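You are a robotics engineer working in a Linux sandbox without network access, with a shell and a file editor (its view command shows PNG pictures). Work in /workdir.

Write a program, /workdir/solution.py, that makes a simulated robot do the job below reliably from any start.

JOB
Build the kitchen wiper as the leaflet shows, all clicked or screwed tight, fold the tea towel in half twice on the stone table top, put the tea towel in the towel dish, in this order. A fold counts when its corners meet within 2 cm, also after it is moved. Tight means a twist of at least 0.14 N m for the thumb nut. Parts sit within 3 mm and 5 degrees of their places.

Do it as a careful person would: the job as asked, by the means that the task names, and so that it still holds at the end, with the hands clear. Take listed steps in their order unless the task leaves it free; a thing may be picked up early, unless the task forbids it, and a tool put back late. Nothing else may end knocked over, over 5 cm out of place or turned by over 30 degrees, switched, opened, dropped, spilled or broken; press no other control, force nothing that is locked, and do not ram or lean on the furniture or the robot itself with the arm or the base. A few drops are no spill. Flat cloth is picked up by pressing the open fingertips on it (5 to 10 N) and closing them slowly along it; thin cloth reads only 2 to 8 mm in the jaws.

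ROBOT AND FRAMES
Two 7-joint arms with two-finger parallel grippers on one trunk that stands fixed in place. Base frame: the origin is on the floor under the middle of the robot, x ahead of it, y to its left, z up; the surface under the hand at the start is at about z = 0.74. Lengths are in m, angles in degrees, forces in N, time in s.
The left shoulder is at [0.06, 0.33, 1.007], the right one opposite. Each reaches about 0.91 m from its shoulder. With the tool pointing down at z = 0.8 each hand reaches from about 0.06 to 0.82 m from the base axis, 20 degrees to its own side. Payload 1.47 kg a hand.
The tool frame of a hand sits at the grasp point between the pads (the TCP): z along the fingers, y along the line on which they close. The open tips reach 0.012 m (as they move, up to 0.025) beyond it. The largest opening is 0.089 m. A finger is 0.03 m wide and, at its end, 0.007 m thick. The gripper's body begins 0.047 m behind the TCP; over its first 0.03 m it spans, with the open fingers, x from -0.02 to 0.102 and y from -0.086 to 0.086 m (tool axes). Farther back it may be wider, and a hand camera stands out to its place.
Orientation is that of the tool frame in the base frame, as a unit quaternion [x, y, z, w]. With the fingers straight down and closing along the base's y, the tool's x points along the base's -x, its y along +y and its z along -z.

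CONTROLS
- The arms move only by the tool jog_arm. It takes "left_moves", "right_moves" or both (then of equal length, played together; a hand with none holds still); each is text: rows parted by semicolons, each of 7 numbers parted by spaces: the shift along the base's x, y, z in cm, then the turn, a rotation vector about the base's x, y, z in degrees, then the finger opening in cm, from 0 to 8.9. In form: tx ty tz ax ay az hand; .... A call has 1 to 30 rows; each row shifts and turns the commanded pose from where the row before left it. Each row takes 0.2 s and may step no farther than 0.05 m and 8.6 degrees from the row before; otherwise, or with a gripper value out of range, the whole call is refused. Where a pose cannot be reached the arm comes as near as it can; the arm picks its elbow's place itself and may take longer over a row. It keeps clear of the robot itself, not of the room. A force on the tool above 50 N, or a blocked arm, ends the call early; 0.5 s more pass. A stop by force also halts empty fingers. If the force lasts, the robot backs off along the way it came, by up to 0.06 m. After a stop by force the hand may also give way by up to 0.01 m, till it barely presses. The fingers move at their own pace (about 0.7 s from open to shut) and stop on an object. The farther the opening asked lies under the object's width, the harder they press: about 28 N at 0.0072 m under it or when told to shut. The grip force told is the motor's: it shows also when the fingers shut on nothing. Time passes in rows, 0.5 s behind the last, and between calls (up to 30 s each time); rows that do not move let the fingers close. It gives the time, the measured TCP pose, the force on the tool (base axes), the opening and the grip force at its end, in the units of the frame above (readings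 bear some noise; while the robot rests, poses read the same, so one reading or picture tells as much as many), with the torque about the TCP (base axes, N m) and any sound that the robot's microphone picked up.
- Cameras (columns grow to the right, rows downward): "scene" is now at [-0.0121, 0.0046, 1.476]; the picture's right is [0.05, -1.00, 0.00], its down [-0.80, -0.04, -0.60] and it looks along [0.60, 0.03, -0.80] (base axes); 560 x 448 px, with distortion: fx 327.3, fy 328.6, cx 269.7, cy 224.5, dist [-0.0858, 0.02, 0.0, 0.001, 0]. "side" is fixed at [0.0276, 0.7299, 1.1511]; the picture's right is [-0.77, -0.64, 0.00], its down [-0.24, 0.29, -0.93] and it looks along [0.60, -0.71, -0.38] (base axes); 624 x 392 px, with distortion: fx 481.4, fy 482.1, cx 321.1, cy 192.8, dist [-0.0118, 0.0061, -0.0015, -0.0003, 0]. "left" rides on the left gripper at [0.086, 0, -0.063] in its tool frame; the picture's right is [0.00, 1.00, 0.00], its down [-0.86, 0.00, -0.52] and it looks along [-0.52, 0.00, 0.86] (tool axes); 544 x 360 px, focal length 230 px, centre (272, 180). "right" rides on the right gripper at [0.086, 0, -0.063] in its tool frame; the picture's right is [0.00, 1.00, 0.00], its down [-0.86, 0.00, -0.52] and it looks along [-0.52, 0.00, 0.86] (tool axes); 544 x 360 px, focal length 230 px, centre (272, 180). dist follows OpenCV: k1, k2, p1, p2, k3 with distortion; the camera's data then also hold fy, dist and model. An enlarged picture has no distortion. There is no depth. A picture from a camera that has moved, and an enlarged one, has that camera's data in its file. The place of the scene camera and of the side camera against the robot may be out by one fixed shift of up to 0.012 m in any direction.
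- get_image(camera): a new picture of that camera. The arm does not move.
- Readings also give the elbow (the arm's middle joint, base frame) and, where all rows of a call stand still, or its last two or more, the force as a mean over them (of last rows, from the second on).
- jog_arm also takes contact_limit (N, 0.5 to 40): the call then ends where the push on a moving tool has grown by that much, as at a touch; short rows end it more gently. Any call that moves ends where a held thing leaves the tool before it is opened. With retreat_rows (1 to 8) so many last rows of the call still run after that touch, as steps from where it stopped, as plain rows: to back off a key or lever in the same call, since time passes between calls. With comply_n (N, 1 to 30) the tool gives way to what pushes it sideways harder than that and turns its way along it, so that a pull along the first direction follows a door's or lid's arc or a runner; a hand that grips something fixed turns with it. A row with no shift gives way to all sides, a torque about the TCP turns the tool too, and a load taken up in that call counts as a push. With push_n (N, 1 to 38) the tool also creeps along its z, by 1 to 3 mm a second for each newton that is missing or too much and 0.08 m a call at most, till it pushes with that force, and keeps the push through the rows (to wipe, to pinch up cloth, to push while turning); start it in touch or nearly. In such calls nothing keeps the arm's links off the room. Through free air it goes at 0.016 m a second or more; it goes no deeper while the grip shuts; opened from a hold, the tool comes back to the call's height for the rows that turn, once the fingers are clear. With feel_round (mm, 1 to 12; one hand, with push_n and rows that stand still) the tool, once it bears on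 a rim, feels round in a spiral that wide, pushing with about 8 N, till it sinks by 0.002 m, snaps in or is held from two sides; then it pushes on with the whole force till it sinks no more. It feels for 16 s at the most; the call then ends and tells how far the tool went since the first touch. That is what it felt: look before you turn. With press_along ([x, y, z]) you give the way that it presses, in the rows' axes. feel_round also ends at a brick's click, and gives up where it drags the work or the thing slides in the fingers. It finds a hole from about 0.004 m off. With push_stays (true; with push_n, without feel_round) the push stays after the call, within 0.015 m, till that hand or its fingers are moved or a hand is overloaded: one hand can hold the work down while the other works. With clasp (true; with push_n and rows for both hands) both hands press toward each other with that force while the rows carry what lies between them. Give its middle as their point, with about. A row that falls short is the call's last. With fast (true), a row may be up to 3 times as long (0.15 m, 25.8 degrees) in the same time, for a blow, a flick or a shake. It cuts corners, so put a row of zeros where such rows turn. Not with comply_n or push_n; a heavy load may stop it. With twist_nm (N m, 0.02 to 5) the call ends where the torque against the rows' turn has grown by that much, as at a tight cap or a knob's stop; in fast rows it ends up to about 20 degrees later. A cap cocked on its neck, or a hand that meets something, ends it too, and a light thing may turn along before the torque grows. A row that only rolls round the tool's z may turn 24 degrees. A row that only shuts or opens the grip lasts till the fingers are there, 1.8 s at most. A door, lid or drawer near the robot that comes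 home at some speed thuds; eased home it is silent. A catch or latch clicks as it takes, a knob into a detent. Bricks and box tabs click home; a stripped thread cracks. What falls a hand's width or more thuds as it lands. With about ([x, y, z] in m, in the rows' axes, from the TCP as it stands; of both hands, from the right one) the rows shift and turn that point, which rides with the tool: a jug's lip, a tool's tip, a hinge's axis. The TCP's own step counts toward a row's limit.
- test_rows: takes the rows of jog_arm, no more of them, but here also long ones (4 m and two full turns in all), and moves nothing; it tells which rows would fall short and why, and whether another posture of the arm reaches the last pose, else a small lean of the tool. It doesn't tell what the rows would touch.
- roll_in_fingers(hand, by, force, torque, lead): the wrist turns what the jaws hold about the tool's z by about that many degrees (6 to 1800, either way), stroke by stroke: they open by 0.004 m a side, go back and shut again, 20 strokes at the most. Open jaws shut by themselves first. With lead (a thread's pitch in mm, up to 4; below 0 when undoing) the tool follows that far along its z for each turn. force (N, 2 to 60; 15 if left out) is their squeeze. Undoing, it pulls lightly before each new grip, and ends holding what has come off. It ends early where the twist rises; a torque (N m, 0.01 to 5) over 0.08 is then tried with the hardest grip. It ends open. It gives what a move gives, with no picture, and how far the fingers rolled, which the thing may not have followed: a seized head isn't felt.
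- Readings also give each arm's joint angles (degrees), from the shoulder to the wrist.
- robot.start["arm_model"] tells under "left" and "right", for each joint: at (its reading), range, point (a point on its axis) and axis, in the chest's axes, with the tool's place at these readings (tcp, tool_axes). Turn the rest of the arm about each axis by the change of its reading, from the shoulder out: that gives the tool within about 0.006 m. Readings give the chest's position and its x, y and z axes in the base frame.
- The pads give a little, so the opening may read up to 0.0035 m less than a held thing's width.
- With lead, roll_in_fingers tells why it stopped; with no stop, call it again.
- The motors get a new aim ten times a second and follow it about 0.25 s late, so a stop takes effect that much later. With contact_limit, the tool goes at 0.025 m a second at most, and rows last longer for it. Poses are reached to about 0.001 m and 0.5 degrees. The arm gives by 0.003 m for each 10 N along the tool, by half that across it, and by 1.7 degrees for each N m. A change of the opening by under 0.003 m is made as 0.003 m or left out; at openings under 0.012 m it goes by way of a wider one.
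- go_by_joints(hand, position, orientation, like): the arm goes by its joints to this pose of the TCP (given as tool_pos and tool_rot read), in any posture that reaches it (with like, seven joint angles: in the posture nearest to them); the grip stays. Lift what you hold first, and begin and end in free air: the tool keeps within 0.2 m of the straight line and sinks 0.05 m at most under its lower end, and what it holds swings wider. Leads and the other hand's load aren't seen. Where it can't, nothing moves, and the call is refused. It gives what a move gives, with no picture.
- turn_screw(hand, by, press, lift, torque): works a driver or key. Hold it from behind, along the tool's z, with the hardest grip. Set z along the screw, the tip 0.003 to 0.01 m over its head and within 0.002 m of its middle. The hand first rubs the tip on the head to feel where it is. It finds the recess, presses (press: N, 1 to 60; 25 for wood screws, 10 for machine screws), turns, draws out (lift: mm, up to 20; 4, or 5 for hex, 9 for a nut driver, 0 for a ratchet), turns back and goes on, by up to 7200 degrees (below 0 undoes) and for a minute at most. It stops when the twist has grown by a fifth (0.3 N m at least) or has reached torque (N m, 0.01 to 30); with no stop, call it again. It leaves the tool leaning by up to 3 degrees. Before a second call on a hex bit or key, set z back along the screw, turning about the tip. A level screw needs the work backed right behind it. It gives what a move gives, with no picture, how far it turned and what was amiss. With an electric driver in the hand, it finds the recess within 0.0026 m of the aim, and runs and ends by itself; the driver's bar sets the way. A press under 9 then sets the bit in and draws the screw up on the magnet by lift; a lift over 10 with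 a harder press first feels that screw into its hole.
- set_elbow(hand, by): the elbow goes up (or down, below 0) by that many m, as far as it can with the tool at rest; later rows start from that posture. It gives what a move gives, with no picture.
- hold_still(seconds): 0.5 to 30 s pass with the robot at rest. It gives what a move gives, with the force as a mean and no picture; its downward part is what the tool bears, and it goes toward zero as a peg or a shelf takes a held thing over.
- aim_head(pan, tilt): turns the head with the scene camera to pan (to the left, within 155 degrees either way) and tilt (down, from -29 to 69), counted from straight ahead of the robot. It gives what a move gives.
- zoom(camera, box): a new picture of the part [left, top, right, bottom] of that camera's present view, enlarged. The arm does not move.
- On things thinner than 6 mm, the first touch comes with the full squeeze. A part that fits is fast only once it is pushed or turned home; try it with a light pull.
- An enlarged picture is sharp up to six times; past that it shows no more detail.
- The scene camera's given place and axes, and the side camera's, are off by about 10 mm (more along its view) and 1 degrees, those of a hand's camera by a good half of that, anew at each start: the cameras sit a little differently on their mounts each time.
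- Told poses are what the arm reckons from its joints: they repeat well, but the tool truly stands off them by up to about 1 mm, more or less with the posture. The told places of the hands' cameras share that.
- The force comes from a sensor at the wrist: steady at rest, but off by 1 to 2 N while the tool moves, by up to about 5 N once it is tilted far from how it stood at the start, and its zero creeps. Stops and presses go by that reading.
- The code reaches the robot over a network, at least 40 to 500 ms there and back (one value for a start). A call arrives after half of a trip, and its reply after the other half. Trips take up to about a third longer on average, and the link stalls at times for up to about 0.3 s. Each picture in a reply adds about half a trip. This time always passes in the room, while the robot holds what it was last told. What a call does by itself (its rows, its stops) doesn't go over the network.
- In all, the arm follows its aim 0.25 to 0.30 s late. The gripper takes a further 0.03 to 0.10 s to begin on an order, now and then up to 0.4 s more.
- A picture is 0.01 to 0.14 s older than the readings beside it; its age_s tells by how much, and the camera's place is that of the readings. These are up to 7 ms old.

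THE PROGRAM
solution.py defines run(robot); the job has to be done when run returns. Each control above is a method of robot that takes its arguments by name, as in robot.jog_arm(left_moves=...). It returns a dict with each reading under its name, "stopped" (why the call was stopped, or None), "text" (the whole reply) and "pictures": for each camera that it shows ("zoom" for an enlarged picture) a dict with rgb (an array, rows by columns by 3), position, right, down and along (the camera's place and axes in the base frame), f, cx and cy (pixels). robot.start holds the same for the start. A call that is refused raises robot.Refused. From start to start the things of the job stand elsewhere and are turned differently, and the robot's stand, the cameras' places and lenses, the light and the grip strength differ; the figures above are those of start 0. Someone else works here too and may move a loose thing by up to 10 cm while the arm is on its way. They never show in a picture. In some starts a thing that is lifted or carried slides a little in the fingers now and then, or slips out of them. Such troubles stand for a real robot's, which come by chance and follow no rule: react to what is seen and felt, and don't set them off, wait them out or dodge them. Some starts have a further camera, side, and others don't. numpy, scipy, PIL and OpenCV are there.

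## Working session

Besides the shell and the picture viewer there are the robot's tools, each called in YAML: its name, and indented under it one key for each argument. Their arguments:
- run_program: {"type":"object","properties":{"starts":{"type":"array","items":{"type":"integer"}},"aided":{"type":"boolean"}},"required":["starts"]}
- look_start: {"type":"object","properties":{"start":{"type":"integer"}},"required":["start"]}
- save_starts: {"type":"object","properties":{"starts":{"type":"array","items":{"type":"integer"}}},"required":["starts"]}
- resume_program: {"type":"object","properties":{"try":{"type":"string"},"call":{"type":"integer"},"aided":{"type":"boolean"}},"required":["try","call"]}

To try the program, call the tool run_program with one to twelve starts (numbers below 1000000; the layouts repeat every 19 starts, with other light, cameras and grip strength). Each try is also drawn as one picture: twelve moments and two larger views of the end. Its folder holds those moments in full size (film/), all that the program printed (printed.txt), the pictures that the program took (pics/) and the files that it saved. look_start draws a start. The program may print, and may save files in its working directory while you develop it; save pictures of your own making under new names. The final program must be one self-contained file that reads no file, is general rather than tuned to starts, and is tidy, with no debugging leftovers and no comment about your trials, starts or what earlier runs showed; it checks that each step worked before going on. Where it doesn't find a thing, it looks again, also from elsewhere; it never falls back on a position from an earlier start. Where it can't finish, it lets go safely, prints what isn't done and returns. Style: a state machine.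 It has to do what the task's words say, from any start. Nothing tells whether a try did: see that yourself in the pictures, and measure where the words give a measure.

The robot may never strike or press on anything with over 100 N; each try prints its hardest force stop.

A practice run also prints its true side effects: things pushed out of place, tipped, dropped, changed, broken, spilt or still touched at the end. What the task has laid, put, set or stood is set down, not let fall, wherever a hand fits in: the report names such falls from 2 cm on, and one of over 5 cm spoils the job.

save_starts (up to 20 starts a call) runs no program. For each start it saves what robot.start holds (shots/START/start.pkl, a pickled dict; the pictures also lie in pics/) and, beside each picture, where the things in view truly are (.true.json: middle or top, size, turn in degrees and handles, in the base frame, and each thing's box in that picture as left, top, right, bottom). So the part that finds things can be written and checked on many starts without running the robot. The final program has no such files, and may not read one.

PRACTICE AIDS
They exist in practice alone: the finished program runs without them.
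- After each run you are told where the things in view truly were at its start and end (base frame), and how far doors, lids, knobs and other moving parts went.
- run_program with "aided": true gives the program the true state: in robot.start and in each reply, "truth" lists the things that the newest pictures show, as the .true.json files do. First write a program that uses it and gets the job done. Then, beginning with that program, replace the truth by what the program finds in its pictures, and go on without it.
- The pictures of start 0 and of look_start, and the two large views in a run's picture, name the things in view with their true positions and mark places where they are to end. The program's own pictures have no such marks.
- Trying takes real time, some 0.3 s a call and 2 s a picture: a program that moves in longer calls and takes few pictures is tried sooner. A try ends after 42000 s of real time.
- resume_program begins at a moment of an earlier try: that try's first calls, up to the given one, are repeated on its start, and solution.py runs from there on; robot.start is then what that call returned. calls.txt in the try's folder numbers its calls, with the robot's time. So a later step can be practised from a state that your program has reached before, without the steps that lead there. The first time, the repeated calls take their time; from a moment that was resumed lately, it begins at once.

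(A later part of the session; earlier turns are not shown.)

```bash
cd /workdir/dev; wc -l p*.py; ls ../runs | tail -15
```

```text
   101 p0_head.py
   262 p1_motion.py
   253 p2_vision.py
   492 p3_parts.py
   210 p4_bench.py
   294 p5_hands.py
   362 p6_wiper.py
   222 p70_cloth.py
   509 p71_towel.py
   427 p72_fold.py
   109 p8_survey.py
   255 p9_job.py
  3496 total
071_start97
071_start98
071_start99
072_start107
072_start108
072_start109
072_start110
072_start111
072_start112
072_start113
072_start114
072_start115
072_start116
072_start117
072_start118
```

```bash
cd /workdir/runs/072_start118; ls | head -50; cat printed.txt | tail -80
```

```text
calls.txt
ck0039.pkl
ck0048.pkl
ck0106.pkl
ck0117.pkl
ck0124.pkl
ck0160.pkl
ck0179.pkl
ck0197.pkl
ck0222.pkl
ck0249.pkl
ck0275.pkl
ck0285.pkl
ck0311.pkl
ck0329.pkl
ck0367.pkl
ck0371.pkl
ck0506.pkl
ck0516.pkl
ck0519.pkl
ck0559.pkl
ck0568.pkl
ck0655.pkl
ck0681.pkl
ck0716.pkl
ck0749.pkl
ck0783.pkl
ck0816.pkl
ck0850.pkl
ck0886.pkl
ck0920.pkl
film
film.png
log.txt
pics
printed.txt
solution.py
Setback in FIT_PART: the rubber strip slipped out of the fingers.
Setback in FIT_PART: the rubber strip slipped out of the fingers.
Setback in FIT_PART: the wiper is no longer where it was.
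Setback in RECOVER: the thumb nut did not get where it was carried.
Setback in TAKE_PART: the fingers met something on their way to the thumb nut.
Setback in PLAN: a grip pad is missing.
Setback in FIND_ON_WORK: a grip pad is missing.
Setback in FIND_ON_WORK: a grip pad is missing.
Setback in FIND_ON_WORK: a grip pad is missing.
Setback in FIND_ON_WORK: a grip pad is missing.
Setback in FIND_ON_WORK: a grip pad is missing.
Setback in FIND_ON_WORK: a grip pad is missing.
Setback in FIND_ON_WORK: a grip pad is missing.
Setback in FIND_ON_WORK: a grip pad is missing.
Not done: fitting the grip pad, fitting the hanging eyelet, the first fold, the second fold, putting the tea towel in its dish.
```

```bash
cd /workdir/dev; cat p0_head.py p1_motion.py
```

```text
"""Build the kitchen wiper, fold the tea towel twice and put it in the towel dish."""
import collections
import enum
import functools
import itertools
import math
import re
from dataclasses import dataclass, field, replace

import cv2
import numpy as np
from scipy import ndimage, optimize, spatial
from scipy.spatial.transform import Rotation

TABLE_Z = 0.74
MM = 0.001
UP = np.array([0.0, 0.0, 1.0])


class Setback(Exception):
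    """A step did not work; the state machine may look again and repeat it."""


class Lost(Setback):
    """A part is not where it should be."""


def unit(vector):
    vector = np.asarray(vector, float)
    return vector / max(np.linalg.norm(vector), 1e-12)


def distance(a, b):
    """Distance of two points as seen from above."""
    return math.hypot(a[0] - b[0], a[1] - b[1])


def wrap(angle, period=360.0):
    return (angle + period / 2) % period - period / 2


def heading(angle):
    return np.array([math.cos(math.radians(angle)), math.sin(math.radians(angle)), 0.0])


def bearing(vector):
    return math.degrees(math.atan2(vector[1], vector[0]))


def at_height(point, z):
    return np.array([point[0], point[1], z])


def turn_z(angle):
    return Rotation.from_euler("z", angle, degrees=True).as_matrix()


def turn_by(rotation_vector):
    return Rotation.from_rotvec(rotation_vector, degrees=True).as_matrix()


def rotation_vector(matrix):
    return Rotation.from_matrix(matrix).as_rotvec(degrees=True)


@dataclass(frozen=True)
class Frame:
    """Place and axes of a thing, a tool or a camera."""

    pos: np.ndarray
    axes: np.ndarray = field(default_factory=lambda: np.eye(3))

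    @classmethod
    def level(cls, pos, yaw=0.0):
        return cls(np.array(pos, float), turn_z(yaw))

    @property
    def yaw(self):
        return bearing(self.axes[:, 0])

    @property
    def tilt(self):
        return math.degrees(math.acos(min(1.0, abs(self.axes[2, 2]))))

    def world(self, points):
        return np.asarray(points, float) @ self.axes.T + self.pos

    def local(self, points):
        return (np.asarray(points, float) - self.pos) @ self.axes

    def inverse(self):
        return Frame(-self.pos @ self.axes, self.axes.T)

    def shifted(self, shift):
        return Frame(self.pos + shift, self.axes)

    def raised(self, height):
        return self.shifted(height * UP)

    def __matmul__(self, other):
        return Frame(self.world(other.pos), self.axes @ other.axes)


# ---------------------------------------------------------------- arms

FINGERS_DOWN = np.diag([-1.0, 1.0, -1.0])
WIDE_OPEN = 0.089
CAMERA_IN_TOOL = np.array([0.086, 0.0, -0.063])
ROW_SHIFT, ROW_TURN, MAX_ROWS = 0.045, 8.0, 30
ROLL_MARGIN, NEAREST, SPARE_REACH = 28.0, 0.21, 0.008
UPPER_ARM, FOREARM, WRIST, HAND = 0.297, 0.351, 0.076, 0.247
GIVE, STRETCH = 0.00047, 0.00012  # m for each N of a push: along the fingers, and outwards


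def tool_frame(pos, yaw, lean=(0.0, 0.0, 0.0)):
    """Fingers down, the hand camera looking along `yaw`, then leant by a rotation vector."""
    return Frame(np.array(pos, float), turn_by(lean) @ turn_z(yaw) @ FINGERS_DOWN)


def yaw_and_lean(tool):
    fingers = tool.axes[:, 2]
    lean = unit(np.cross(-UP, fingers)) * math.degrees(math.acos(np.clip(-fingers[2], -1, 1)))
    return bearing(-(turn_by(-lean) @ tool.axes)[:, 0]), lean


def lean_towards(direction, angle):
    """The lean that points the fingers this far out of the vertical, along a bearing."""
    return angle * heading(direction - 90.0)


def tip_length(opening):
    """How far the fingertips reach beyond the tool's grasp point."""
    return np.interp(opening, [0.0, 0.016, 0.03, 0.048, 0.07, 0.089],
                     [0.0247, 0.025, 0.0246, 0.023, 0.0186, 0.0122])


class Arm:
    """One arm with its gripper. It keeps track of the pose that it was last told."""

    def __init__(self, body, side):
        self.body, self.side = body, side
        self.model = {key: np.array(value, float)
                      for key, value in body.robot.start["arm_model"][side].items()}
        self.chest = Frame(np.array(body.readings["chest position"], float),
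                           np.array(body.readings["chest axes"], float).T)
        self.shoulder = self.chest.world(self.model["point"][0])
        self.aim = self.pose
        self.opening = min(self.width, WIDE_OPEN)
        self.is_stuck = False

    def reading(self, name):
        return self.body.readings[f"{self.side}_{name}"]

    @property
    def pose(self):
        return Frame(np.array(self.reading("tool_pos"), float),
                     Rotation.from_quat(self.reading("tool_rot")).as_matrix())

    @property
    def width(self):
        return self.reading("grip_width")

    @property
    def holds_something(self):
        return self.reading("finger_force") > 2 and self.width > self.opening + 0.5 * MM

    @property
    def force(self):
        return np.array(self.reading("contact_force"), float)

    @property
    def torque(self):
        return np.array(self.reading("torque"), float)

    @property
    def is_contorted(self):
        """Whether the joints have drifted away from the plain posture with the elbow up."""
        _, _, upper_arm, elbow, forearm, wrist, _ = self.reading("joint angles")
        return self.is_stuck or max(abs(upper_arm), abs(forearm)) > 45 or wrist < 5 or elbow < 20

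    def azimuth(self, point):
        return bearing(np.asarray(point) - self.shoulder)

    def roll(self, tool):
        """The hand's yaw against the arm's direction; the wrist cannot turn through 0."""
        return (yaw_and_lean(tool)[0] - self.azimuth(tool.world([0, 0, -0.25]))) % 360.0

    def spare_reach(self, tool):
        """How much farther the arm could stretch at this pose; below 0 it cannot take it."""
        if not ROLL_MARGIN <= self.roll(tool) <= 360.0 - ROLL_MARGIN:
            return -1.0
        fingers = tool.axes[:, 2]
        to_wrist = tool.pos - HAND * fingers - self.shoulder
        along = to_wrist @ fingers
        across = np.linalg.norm(to_wrist - along * fingers) - WRIST
        return UPPER_ARM + FOREARM - math.hypot(along, across)

    def within_reach(self, tool):
        """The pose, drawn towards the shoulder as far as it lies beyond the arm's easy reach."""
        spare = self.spare_reach(tool) - SPARE_REACH
        return tool.shifted(1.3 * spare * heading(self.azimuth(tool.pos))) if -1 < spare < 0 else tool

    def balls(self, tool):
        """Middles of balls that together cover the forearm and the hand, with the elbow up."""
        fingers = tool.axes[:, 2]
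        flange = tool.pos - HAND * fingers
        wrist = flange - WRIST * unit(np.cross(np.cross(fingers, flange - self.shoulder), fingers))
        line, length = unit(wrist - self.shoulder), np.linalg.norm(wrist - self.shoulder)
        along = (UPPER_ARM ** 2 - FOREARM ** 2 + length ** 2) / (2 * length)
        elbow = self.shoulder + along * line + math.sqrt(max(UPPER_ARM ** 2 - along ** 2, 0)) * unit(UP - line[2] * line)
        return np.vstack([np.linspace(elbow, wrist, 7), np.linspace(flange, tool.pos - 0.08 * fingers, 4),
                          tool.world([[0.06, 0, -0.09], [0, 0.008, -0.07], [0, -0.008, -0.07]])])

    def poses_between(self, start, goal, step, least=1):
        (yaw, lean), (goal_yaw, goal_lean) = yaw_and_lean(start), yaw_and_lean(goal)
        turn = wrap(goal_yaw - yaw)
        turn += 360.0 * round((self.roll(goal) - self.roll(start) - turn) / 360.0)
        angle = math.hypot(turn, np.linalg.norm(goal_lean - lean)) * (1 + start.tilt / 200)
        count = max(least, math.ceil(np.linalg.norm(goal.pos - start.pos) / step),
                    math.ceil(angle / ROW_TURN))
        return [tool_frame(start.pos + t * (goal.pos - start.pos), yaw + t * turn,
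                           lean + t * (goal_lean - lean))
                for t in np.arange(1, count + 1) / count]

    def path(self, goals, step=ROW_SHIFT):
        """Poses, a row apart, through the goals; each goal is held for a row."""
        poses = [self.aim]
        for goal in goals:
            poses += self.poses_between(poses[-1], goal, step) + [goal]
        return poses[1:-1]

    def rows(self, poses, openings=None):
        text = []
        for before, after, opening in zip([self.aim] + poses, poses, openings or itertools.repeat(self.opening)):
            numbers = [*100 * (after.pos - before.pos),
                       *rotation_vector(after.axes @ before.axes.T), 100 * opening]
            text.append(" ".join(f"{number:.4f}" for number in numbers))
        return "; ".join(text)

    def move(self, *goals, step=ROW_SHIFT, opening=None, **options):
        if opening is not None:
            self.opening = min(opening, WIDE_OPEN)
        return self.body.play({self: self.path(goals, step)}, **options)

    def stay(self, rows=1, opening=None, **options):
        if opening is not None:
            self.opening = min(opening, WIDE_OPEN)
        return self.body.play({self: [self.aim] * rows}, **options)

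    def has_arrived(self, goal, tolerance=0.006):
        """After a move through free air: whether the hand is at its goal. The aim is kept from drifting off."""
        pose = self.pose
        share = 0.3 if np.linalg.norm(pose.pos - self.aim.pos) < 0.006 else 1.0
        self.aim = Frame(self.aim.pos + share * (pose.pos - self.aim.pos),
                         turn_by(share * rotation_vector(pose.axes @ self.aim.axes.T)) @ self.aim.axes)
        return np.linalg.norm(pose.pos - goal.pos) < tolerance

    def reach(self, *goals, **options):
        """Move through free air, and insist on arriving."""
        for way in (goals, goals[-1:]):
            if self.move(*way, **options)["stopped"]:
                break
            if self.has_arrived(goals[-1]):
                return
        self.is_stuck = True
        raise Setback(f"the {self.side} hand did not get where it was sent")

    def lower(self, goal, limit, step=0.005):
        """Go towards the goal until a touch; returns the height that is left."""
        self.move(goal, step=step, contact_limit=limit)
        return self.pose.pos[2] - goal.pos[2]

    def come_down_to(self, goal):
        """Descend to the goal and make up for what the joints' friction keeps it off."""
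        self.reach(goal, step=0.006)
        pose = self.pose
        self.move(Frame(2 * goal.pos - at_height(pose.pos, goal.pos[2]), goal.axes @ pose.axes.T @ goal.axes))

    def drawn_in(self, force):
        """The shift that makes up for how the arm stretches outwards when it pushes down."""
        return -STRETCH * force * heading(self.azimuth(self.aim.pos))

    def push(self, force, before=0.0, rows=3, **options):
        """Raise the push along the fingers to this force."""
        poses = [self.aim.shifted(self.drawn_in(force - before) * row / rows) for row in range(1, rows + 1)]
        return self.body.play({self: poses}, push_n=force, **options)

    def shut_slowly(self, force, step=0.004):
        """Shut the fingers bit by bit while they push with this force."""
        openings = [*np.arange(self.opening - step, 0.012, -step), 0.0, 0.0]
        moves = self.rows([self.aim] * len(openings), openings)
        self.body.call("jog_arm", push_n=force, **{f"{self.side}_moves": moves})
        self.aim, self.opening = self.pose, 0.0

    def spin(self, angle, rate=23.0, **options):
        """Roll about the fingers, clockwise as seen from above, by `rate` degrees a row."""
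        turns = np.linspace(0, angle, math.ceil(abs(angle) / rate) + 1)[1:] if angle else [0.0]
        return self.body.play({self: [self.aim @ Frame.level([0, 0, 0], turn) for turn in turns]}, **options)

    def back_off(self, height):
        """Rise from a push, which leaves the commanded pose an unknown way under the tool."""
        goal = self.pose.raised(height)
        self.move(self.aim.raised(height))
        self.aim = self.pose
        if goal.pos[2] - self.pose.pos[2] > 3 * MM:
            self.move(goal)

    def take_posture(self, goal):
        """Go to the goal by the joints, into the posture with the elbow up."""
        sign = self.model["axis"][0][2]
        roll = self.roll(goal) - 180.0
        like = [sign * self.azimuth(goal.pos), 0.0, 0.0, 120.0, 0.0, 60.0, -sign * roll]
        self.body.call("go_by_joints", hand=self.side, position=goal.pos.tolist(), like=like,
                       orientation=Rotation.from_matrix(goal.axes).as_quat().tolist())
        self.aim = goal if np.linalg.norm(self.pose.pos - goal.pos) < 3 * MM else self.pose
        self.is_stuck = False


class Body:
    """The robot's controls and its latest readings."""

    def __init__(self, robot):
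        self.robot = robot
        self.readings = dict(robot.start)
        self.sounds = []
        self.left, self.right = Arm(self, "left"), Arm(self, "right")
        self.arms = (self.left, self.right)

    def other(self, arm):
        return self.right if arm is self.left else self.left

    def call(self, control, **arguments):
        try:
            reply = getattr(self.robot, control)(**arguments)
        except self.robot.Refused as refusal:
            raise Setback(f"{control} was refused: {refusal}") from refusal
        self.readings.update(reply)
        self.sounds += re.findall("heard: (.*)", reply["text"])
        return reply

    def move_together(self, stages, step=ROW_SHIFT, **options):
        """Move the arms in step through stages; each stage gives a pose for each of them."""
        paths = {arm: [arm.aim] for arm in stages[0]}
        for stage in stages:
            count = max(len(arm.poses_between(paths[arm][-1], goal, step)) for arm, goal in stage.items())
            for arm, goal in stage.items():
                paths[arm] += arm.poses_between(paths[arm][-1], goal, step, count)
        return self.play({arm: poses[1:] for arm, poses in paths.items()}, **options)

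    def play(self, paths, **options):
        """Play a list of poses for one arm or for both, until its end or a stop."""
        length = max(map(len, paths.values()))
        paths = {arm: poses + poses[-1:] * (length - len(poses)) for arm, poses in paths.items()}
        for first in range(0, length, MAX_ROWS):
            parts = {arm: poses[first:first + MAX_ROWS] for arm, poses in paths.items()}
            moves = {f"{arm.side}_moves": arm.rows(poses) for arm, poses in parts.items()}
            reply = self.call("jog_arm", **moves, **options)
            for arm, poses in parts.items():
                strayed = reply["stopped"] or "push_n" in options or f"{arm.side} hand out of reach" in reply["text"]
                arm.aim = arm.pose if strayed else poses[-1]
            if reply["stopped"]:
                break
        return reply
```

```bash
cd /workdir/dev; cat p8_survey.py p9_job.py
```

```text
# ---------------------------------------------------------------- looking over the table

FORWARD = lean_towards(0, 20)
LEFT_LOOKOUTS = [tool_frame([0.36, 0.08, 1.08], 0), tool_frame([0.60, 0.10, 1.08], 130, FORWARD),
                 tool_frame([0.64, 0.33, 1.08], 215, FORWARD), tool_frame([0.36, 0.42, 1.08], -20)]
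RIGHT_LOOKOUTS = [tool_frame([0.38, -0.42, 1.08], 20), tool_frame([0.62, -0.25, 1.08], 180, FORWARD / 2),
                  tool_frame([0.52, -0.06, 1.0], 110)]


class Surveyor:
    """Finds out where everything lies, and how the hand cameras sit."""

    def __init__(self, hands):
        self.hands, self.bench = hands, hands.bench
        self.left, self.right = hands.body.arms

    def sightings(self, views, kinds, blinds, freedom=ON_TABLE):
        low = (self.bench.front or PARTS_LOW[0], PARTS_LOW[1])
        return [(part, view.pixel_size(part.middle)) for view in views
                for part in find_parts(view, kinds, low, TABLE_HIGH, blinds, freedom)]

    def first_look(self):
        """Work out the left camera's mount, the leaflet's place and the table's edge."""
        bench, eye = self.bench, self.hands.eyes[self.left]
        self.right.take_posture(PARKING["right"])
        self.left.take_posture(LEFT_LOOKOUTS[0])
        views = self.hands.tour(self.left, LEFT_LOOKOUTS)
        rough = merged(self.sightings(views, (HANDLE, BAR, HEAD), (), (30, 30, 15, 0, 0, 20)))
        rough = [Part(part.kind, Frame.level(at_height(part.frame.pos, TABLE_Z), part.frame.yaw)) for part in rough]
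        eye.error = mount_error(rough, views)
        views = eye.corrected(views)
        bench.leaflet = Leaflet.find(views)
        bench.front = table_edge(views, (TABLE_LOW[0], -0.6), (0.56, 0.5), 0, 1) + 0.01
        missing = self.find_parts(views, 0)
        if HEAD in missing:
            raise Lost("the wiper head was not found")
        used = bench.obstacles()[:, 1].max()
        bench.left_end = max(used, table_edge(views, (bench.front, used + 0.01), (bench.front + 0.32, 0.9), 1, -1) - 0.05)
        log("survey", eye.error.pos * 1000, rotation_vector(eye.error.axes))
        long_parts = [part for part in bench.things if not part.kind.is_round]
        near = min((part for part in long_parts if part.kind is not STRIP), key=lambda part: abs(distance(part.middle, self.left.shoulder) - 0.45))
        eye.error = mount_error(long_parts, views + self.close_views(self.left, near, 0.01) * 2)
        log("close", eye.error.pos * 1000, rotation_vector(eye.error.axes))
        views = eye.corrected(views)
        for part in long_parts:
            part.frame = fit_shape(part.kind.shape, part.frame, views, blinds=bench.blinds)[0]
        eye = self.hands.eyes[self.right]
        right_views = self.hands.tour(self.right, RIGHT_LOOKOUTS)
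        eye.error = mount_error(long_parts, right_views, measured=True)
        log("right", eye.error.pos * 1000, rotation_vector(eye.error.axes))
        right_views = eye.corrected(right_views)
        if missing:
            self.find_parts(views + right_views, 0)
        bench.towel = carved(right_views, towel_mask, (0.005, 0.02, 0.035, 0.05), bench)
        bench.dish = find_dish(right_views, bench)

    def close_views(self, arm, part, margin):
        """Pictures of a part from four sides."""
        views = []
        for roll in (300, 220, 140, 60):
            pose = arm.within_reach(tool_frame(at_height(part.middle, 0.85), arm.azimuth(part.middle) + roll))
            self.hands.go(arm, self.bench.leaflet.kept_away(arm, pose), WIDE_OPEN)
            views.append(self.hands.eyes[arm].look(part.frame.world(part.kind.shape.points), margin))
        return views

    def look_again(self, step):
        """Find the work and the parts that are left anew; returns those of them that may have fallen."""
        bench = self.bench
        resting = [replace(thing) for thing in bench.things if thing.lies_flat and thing is not self.hands.handled]
        views = self.hands.tour(self.left, LEFT_LOOKOUTS)
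        if self.find_parts(views, step):
            views += self.hands.tour(self.right, RIGHT_LOOKOUTS)
            for kind in self.find_parts(views, step):
                part = bench.work if kind is bench.work.kind else Part(kind, NO_ERROR)
                if self.refit(part, views, step) and part is not bench.work:
                    bench.parts.append(part)
        return [thing for thing in bench.things if not (thing.lies_flat and any(
            other.kind is thing.kind and distance(other.middle, thing.middle) < 0.006 for other in resting))]

    def find_parts(self, views, step):
        """Find the work and the parts that lie flat on the table; returns the kinds of those that are missing."""
        bench, kind = self.bench, WORK_KINDS[step]
        works = merged(self.sightings(views, [kind] if step else [HEAD, BAR], bench.blinds), 0.6 if step else 0.8)
        works = [work for work in works if work.kind is kind]
        bench.work = works[0] if works else bench.work
        needed = collections.Counter(seat.kind for seat in SEATS[step:])
        parts = merged(self.sightings(views, needed, bench.blinds + (bench.work.solids if step else [])))
        bench.parts = [part for kind in KINDS for part in [part for part in parts if part.kind is kind][:needed[kind]]]
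        needed.subtract(part.kind for part in bench.parts)
        return [*needed.elements()] + [WORK_KINDS[step]] * (not works)

    def refit(self, part, views, step):
        """Find a part in the views, however it lies; returns whether they show it."""
        bench, kind = self.bench, part.kind
        seated = [Part(kind, seat.frames(bench.work.frame)[0]) for seat in SEATS[:step] if seat.kind is kind]
        taken = [other.middle for other in bench.things + seated if other is not part and other.kind.colour == kind.colour]
        guesses = [part.frame, *fallen_guesses(kind, views, (bench.front, PARTS_LOW[1]), TABLE_HIGH, bench.blinds)]
        fallen = fit_fallen(kind, guesses, views, bench.blinds, taken)
        log("  refit", kind.name, round(fallen.merit, 2), fallen.middle, fallen.frame.axes[:, 2])
        if fallen.merit > 0.55:
            part.frame = fallen.frame
        return fallen.merit > 0.55

    def inspect(self, part, step):
        """Look closely at how a part lies."""
        arm = min(self.hands.body.arms, key=lambda arm: max(distance(part.middle, arm.shoulder), 0.72))
        part.inspected = self.refit(part, self.close_views(arm, part, 0.025), step)


# ---------------------------------------------------------------- the state machine

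State = enum.Enum("State", """SURVEY PLAN SHIFT_PART LAY_PART_DOWN MOVE_WORK TAKE_PART FIT_PART PRESS_PART SCREW_PART
                           CHECK_PART NEXT_STEP SET_WIPER_ASIDE FIND_DISH LOOK_AT_TOWEL SPREAD_TOWEL SMOOTH_TOWEL
                           BRUSH_CORNER TOW_TOWEL FOLD_LENGTHWISE FOLD_CROSSWISE STOW_TOWEL LIFT_TOWEL_OUT
                           RECOVER INSPECT RIGHT_FALLEN_PART FIND_ON_WORK DONE GIVE_UP""")
MAX_SETBACKS, MAX_PLANS, MAX_TOWEL_LOOKS = 8, 30, 110
MAX_EXCESS = 0.0105  # of the twice folded towel's width, up to which its corners meet within 2 cm


class Job:
    """Each state is the method of its name; it returns the next state or raises a Setback."""

    def __init__(self, robot):
        self.body, self.bench = Body(robot), Bench()
        self.hands = Hands(self.body, self.bench)
        self.surveyor, self.builder = Surveyor(self.hands), Builder(self.hands)
        self.folder = Folder(self.hands)
        self.state = State.SURVEY
        self.surveyed = self.wiper_is_aside = False
        self.part = None
        self.doubtful = []
        self.setbacks = self.plans = self.towel_looks = 0

    def run(self):
        while self.state not in (State.DONE, State.GIVE_UP):
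            try:
                self.state = getattr(self, self.state.name.lower())()
            except Setback as setback:
                print(f"Setback in {self.state.name}: {setback}.")
                self.setbacks += 1
                self.state = State.RECOVER if self.setbacks <= MAX_SETBACKS else State.GIVE_UP
        if self.state is State.GIVE_UP:
            self.give_up()
        else:
            print("The wiper is built, and the folded tea towel lies in its dish.")

    def survey(self):
        self.surveyor.first_look()
        self.surveyed = True
        return State.PLAN

    def plan(self):
        """Choose what to do next for the current step of the leaflet."""
        builder = self.builder
        if builder.step == len(SEATS):
            return State.SET_WIPER_ASIDE
        self.plans += 1
        if self.plans > MAX_PLANS:
            return State.GIVE_UP
        if builder.site is None:
            builder.choose_site()
        part, state = self.next_move()
        self.part = builder.first_to_move(part)
        if not self.part.lies_flat:
            return State.RIGHT_FALLEN_PART
        return state if self.part is part else State.SHIFT_PART

    def next_move(self):
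        """The thing that has to be moved next, and the state that moves it."""
        builder = self.builder
        fallen = [thing for thing in self.bench.things if not thing.lies_flat]
        if fallen:
            return max(fallen, key=lambda thing: thing.middle[2]), State.RIGHT_FALLEN_PART
        on_site, wanted = builder.work_is_on_site(), builder.next_part()
        for part in builder.in_the_way(builder.site):
            if not (part is wanted and (on_site or part.kind is HANDLE)):
                return part, State.SHIFT_PART
        return (wanted, State.TAKE_PART) if on_site else (self.bench.work, State.MOVE_WORK)

    def shift_part(self):
        self.hands.pick(self.part, self.builder.fetching_grasp)
        return State.LAY_PART_DOWN

    def lay_part_down(self):
        self.hands.put_down(self.builder.free_spot(self.hands.load))
        if self.part is self.bench.work:
            self.builder.site = None
        return State.PLAN

    def move_work(self):
        self.builder.move_work()
        return State.PLAN

    def take_part(self):
        self.hands.pick(self.part, self.builder.best_grasp)
        return State.FIT_PART if self.hands.load.fits else State.LAY_PART_DOWN

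    def fit_part(self):
        builder, arm = self.builder, self.builder.arm
        for _ in range(3):
            if builder.insert(builder.bring()):
                break
            arm.back_off(0.02)
        else:
            raise Setback(f"the {self.part.kind.name} does not go on")
        self.bench.parts.remove(self.part)
        if self.part.kind is NUT:
            return State.SCREW_PART
        self.hands.let_go()
        arm.back_off(0.03)
        if self.part.kind in SNAP_KINDS:
            return State.NEXT_STEP if builder.snapped else State.PRESS_PART
        return State.CHECK_PART

    def press_part(self):
        if not self.builder.press_home():
            raise Setback(f"the {self.builder.seat.kind.name} did not snap in")
        return State.NEXT_STEP

    def screw_part(self):
        builder = self.builder
        builder.screw_down()
        builder.arm.back_off(0.025)
        excess = builder.feel_top()
        builder.arm.back_off(0.03)
        if abs(excess) > 2 * MM:
            raise Setback("the thumb nut is stuck above its place")
        return State.NEXT_STEP

    def check_part(self):
        if not self.builder.sits_on_work():
            raise Lost(f"the {self.builder.seat.kind.name} is not in its place")
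        return State.NEXT_STEP

    def next_step(self):
        self.setbacks = self.plans = self.hands.viewpoint = 0
        self.builder.advance()
        return State.PLAN

    def set_wiper_aside(self):
        self.builder.set_aside()
        self.wiper_is_aside = True
        return State.FIND_DISH

    def find_dish(self):
        self.folder.find_dish()
        return State.LOOK_AT_TOWEL

    def look_at_towel(self):
        """Choose what to do next from how the towel lies."""
        folder = self.folder
        folder.look()
        self.towel_looks += 1
        self.setbacks = self.hands.viewpoint = 0
        excess = folder.excess() if folder.folds else np.inf
        if folder.folds == 2 and folder.share_in_dish == 1 and excess < MAX_EXCESS:
            return State.DONE
        if self.towel_looks > MAX_TOWEL_LOOKS:
            return State.GIVE_UP
        if folder.folds == 2 and folder.share_in_dish < 0.3 and excess < MAX_EXCESS and folder.scoops < MAX_SCOOPS:
            return State.STOW_TOWEL
        if folder.folds == 2 or folder.share_in_dish >= 0.3:
            return State.LIFT_TOWEL_OUT
        if folder.folds == 1 and excess < 0.005 and folder.ridges < MAX_RIDGES:
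            return State.FOLD_CROSSWISE
        folder.folds = 0
        if folder.brushings < 2 * len(folder.cloth.dog_ears):
            return State.BRUSH_CORNER
        return State.SMOOTH_TOWEL if folder.can_be_smoothed() else State.SPREAD_TOWEL

    def lift_towel_out(self):
        self.folder.lift_out()
        return State.FIND_DISH

    def spread_towel(self):
        self.folder.open_up()
        return State.LOOK_AT_TOWEL

    def brush_corner(self):
        return State.LOOK_AT_TOWEL if self.folder.brush_corner() else State.TOW_TOWEL

    def smooth_towel(self):
        folder = self.folder
        if (folder.overhangs and folder.tow(folder.crease_places(0.024)[0])) or folder.smooth():
            return State.LOOK_AT_TOWEL
        return State.FOLD_LENGTHWISE if folder.lies_flat() else State.TOW_TOWEL

    def fold_lengthwise(self):
        return State.LOOK_AT_TOWEL if self.folder.fold_lengthwise() else State.TOW_TOWEL

    def tow_towel(self):
        folder = self.folder
        return State.LOOK_AT_TOWEL if folder.tow(folder.crease_places(0.024)[0]) else State.SPREAD_TOWEL

    def fold_crosswise(self):
        self.folder.fold_crosswise()
        return State.FIND_DISH

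    def stow_towel(self):
        self.folder.stow()
        return State.FIND_DISH

    def recover(self):
        """Empty the hands safely and look at everything again, from elsewhere if that has not helped before."""
        self.empty_hands()
        self.hands.viewpoint = max(0, self.setbacks - self.surveyed) % 4
        if not self.surveyed:
            return State.SURVEY
        if self.wiper_is_aside:
            return State.FIND_DISH
        self.doubtful = self.surveyor.look_again(self.builder.step)
        self.builder.site = None
        return State.INSPECT

    def inspect(self):
        """Look closely at each thing that may have fallen."""
        for part in self.doubtful:
            self.surveyor.inspect(part, self.builder.step)
        unaccounted_for = self.builder.part_is_unaccounted_for()
        return State.FIND_ON_WORK if unaccounted_for and all(thing.lies_flat for thing in self.bench.things) else State.PLAN

    def right_fallen_part(self):
        """Lay a thing flat that has fallen over, or onto others that it may hide."""
        self.shift_part()
        self.lay_part_down()
        return State.RECOVER

    def empty_hands(self):
        hands = self.hands
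        try:
            if self.wiper_is_aside:
                self.folder.fingers.put_down()
            elif hands.load and grips(hands.load.arm, hands.load.part.kind):
                hands.load.tipping = 0.0
                hands.put_down(hands.load.part.frame)
        finally:
            hands.load = None
            for arm in self.body.arms:
                hands.get_clear(arm)

    def give_up(self):
        """Let go safely, and tell what is not done."""
        try:
            self.empty_hands()
        except Setback as setback:
            print(f"Setback while letting go: {setback}.")
        undone = [f"fitting the {seat.kind.name}" for seat in SEATS[self.builder.step:]]
        undone += ["the first fold", "the second fold"][self.folder.folds:]
        print("Not done:", ", ".join([*undone, "putting the tea towel in its dish."]))

    def find_on_work(self):
        """A part that is no longer on the table may already sit on the work."""
        builder, kind = self.builder, self.builder.seat.kind
        builder.go_to_seat()
        if not builder.sits_on_work():
            raise Lost(f"a {kind.name} is missing")
        self.body.sounds.clear()
        return State.SCREW_PART if kind is NUT else State.PRESS_PART if kind in SNAP_KINDS else State.NEXT_STEP


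def run(robot):
    Job(robot).run()
```

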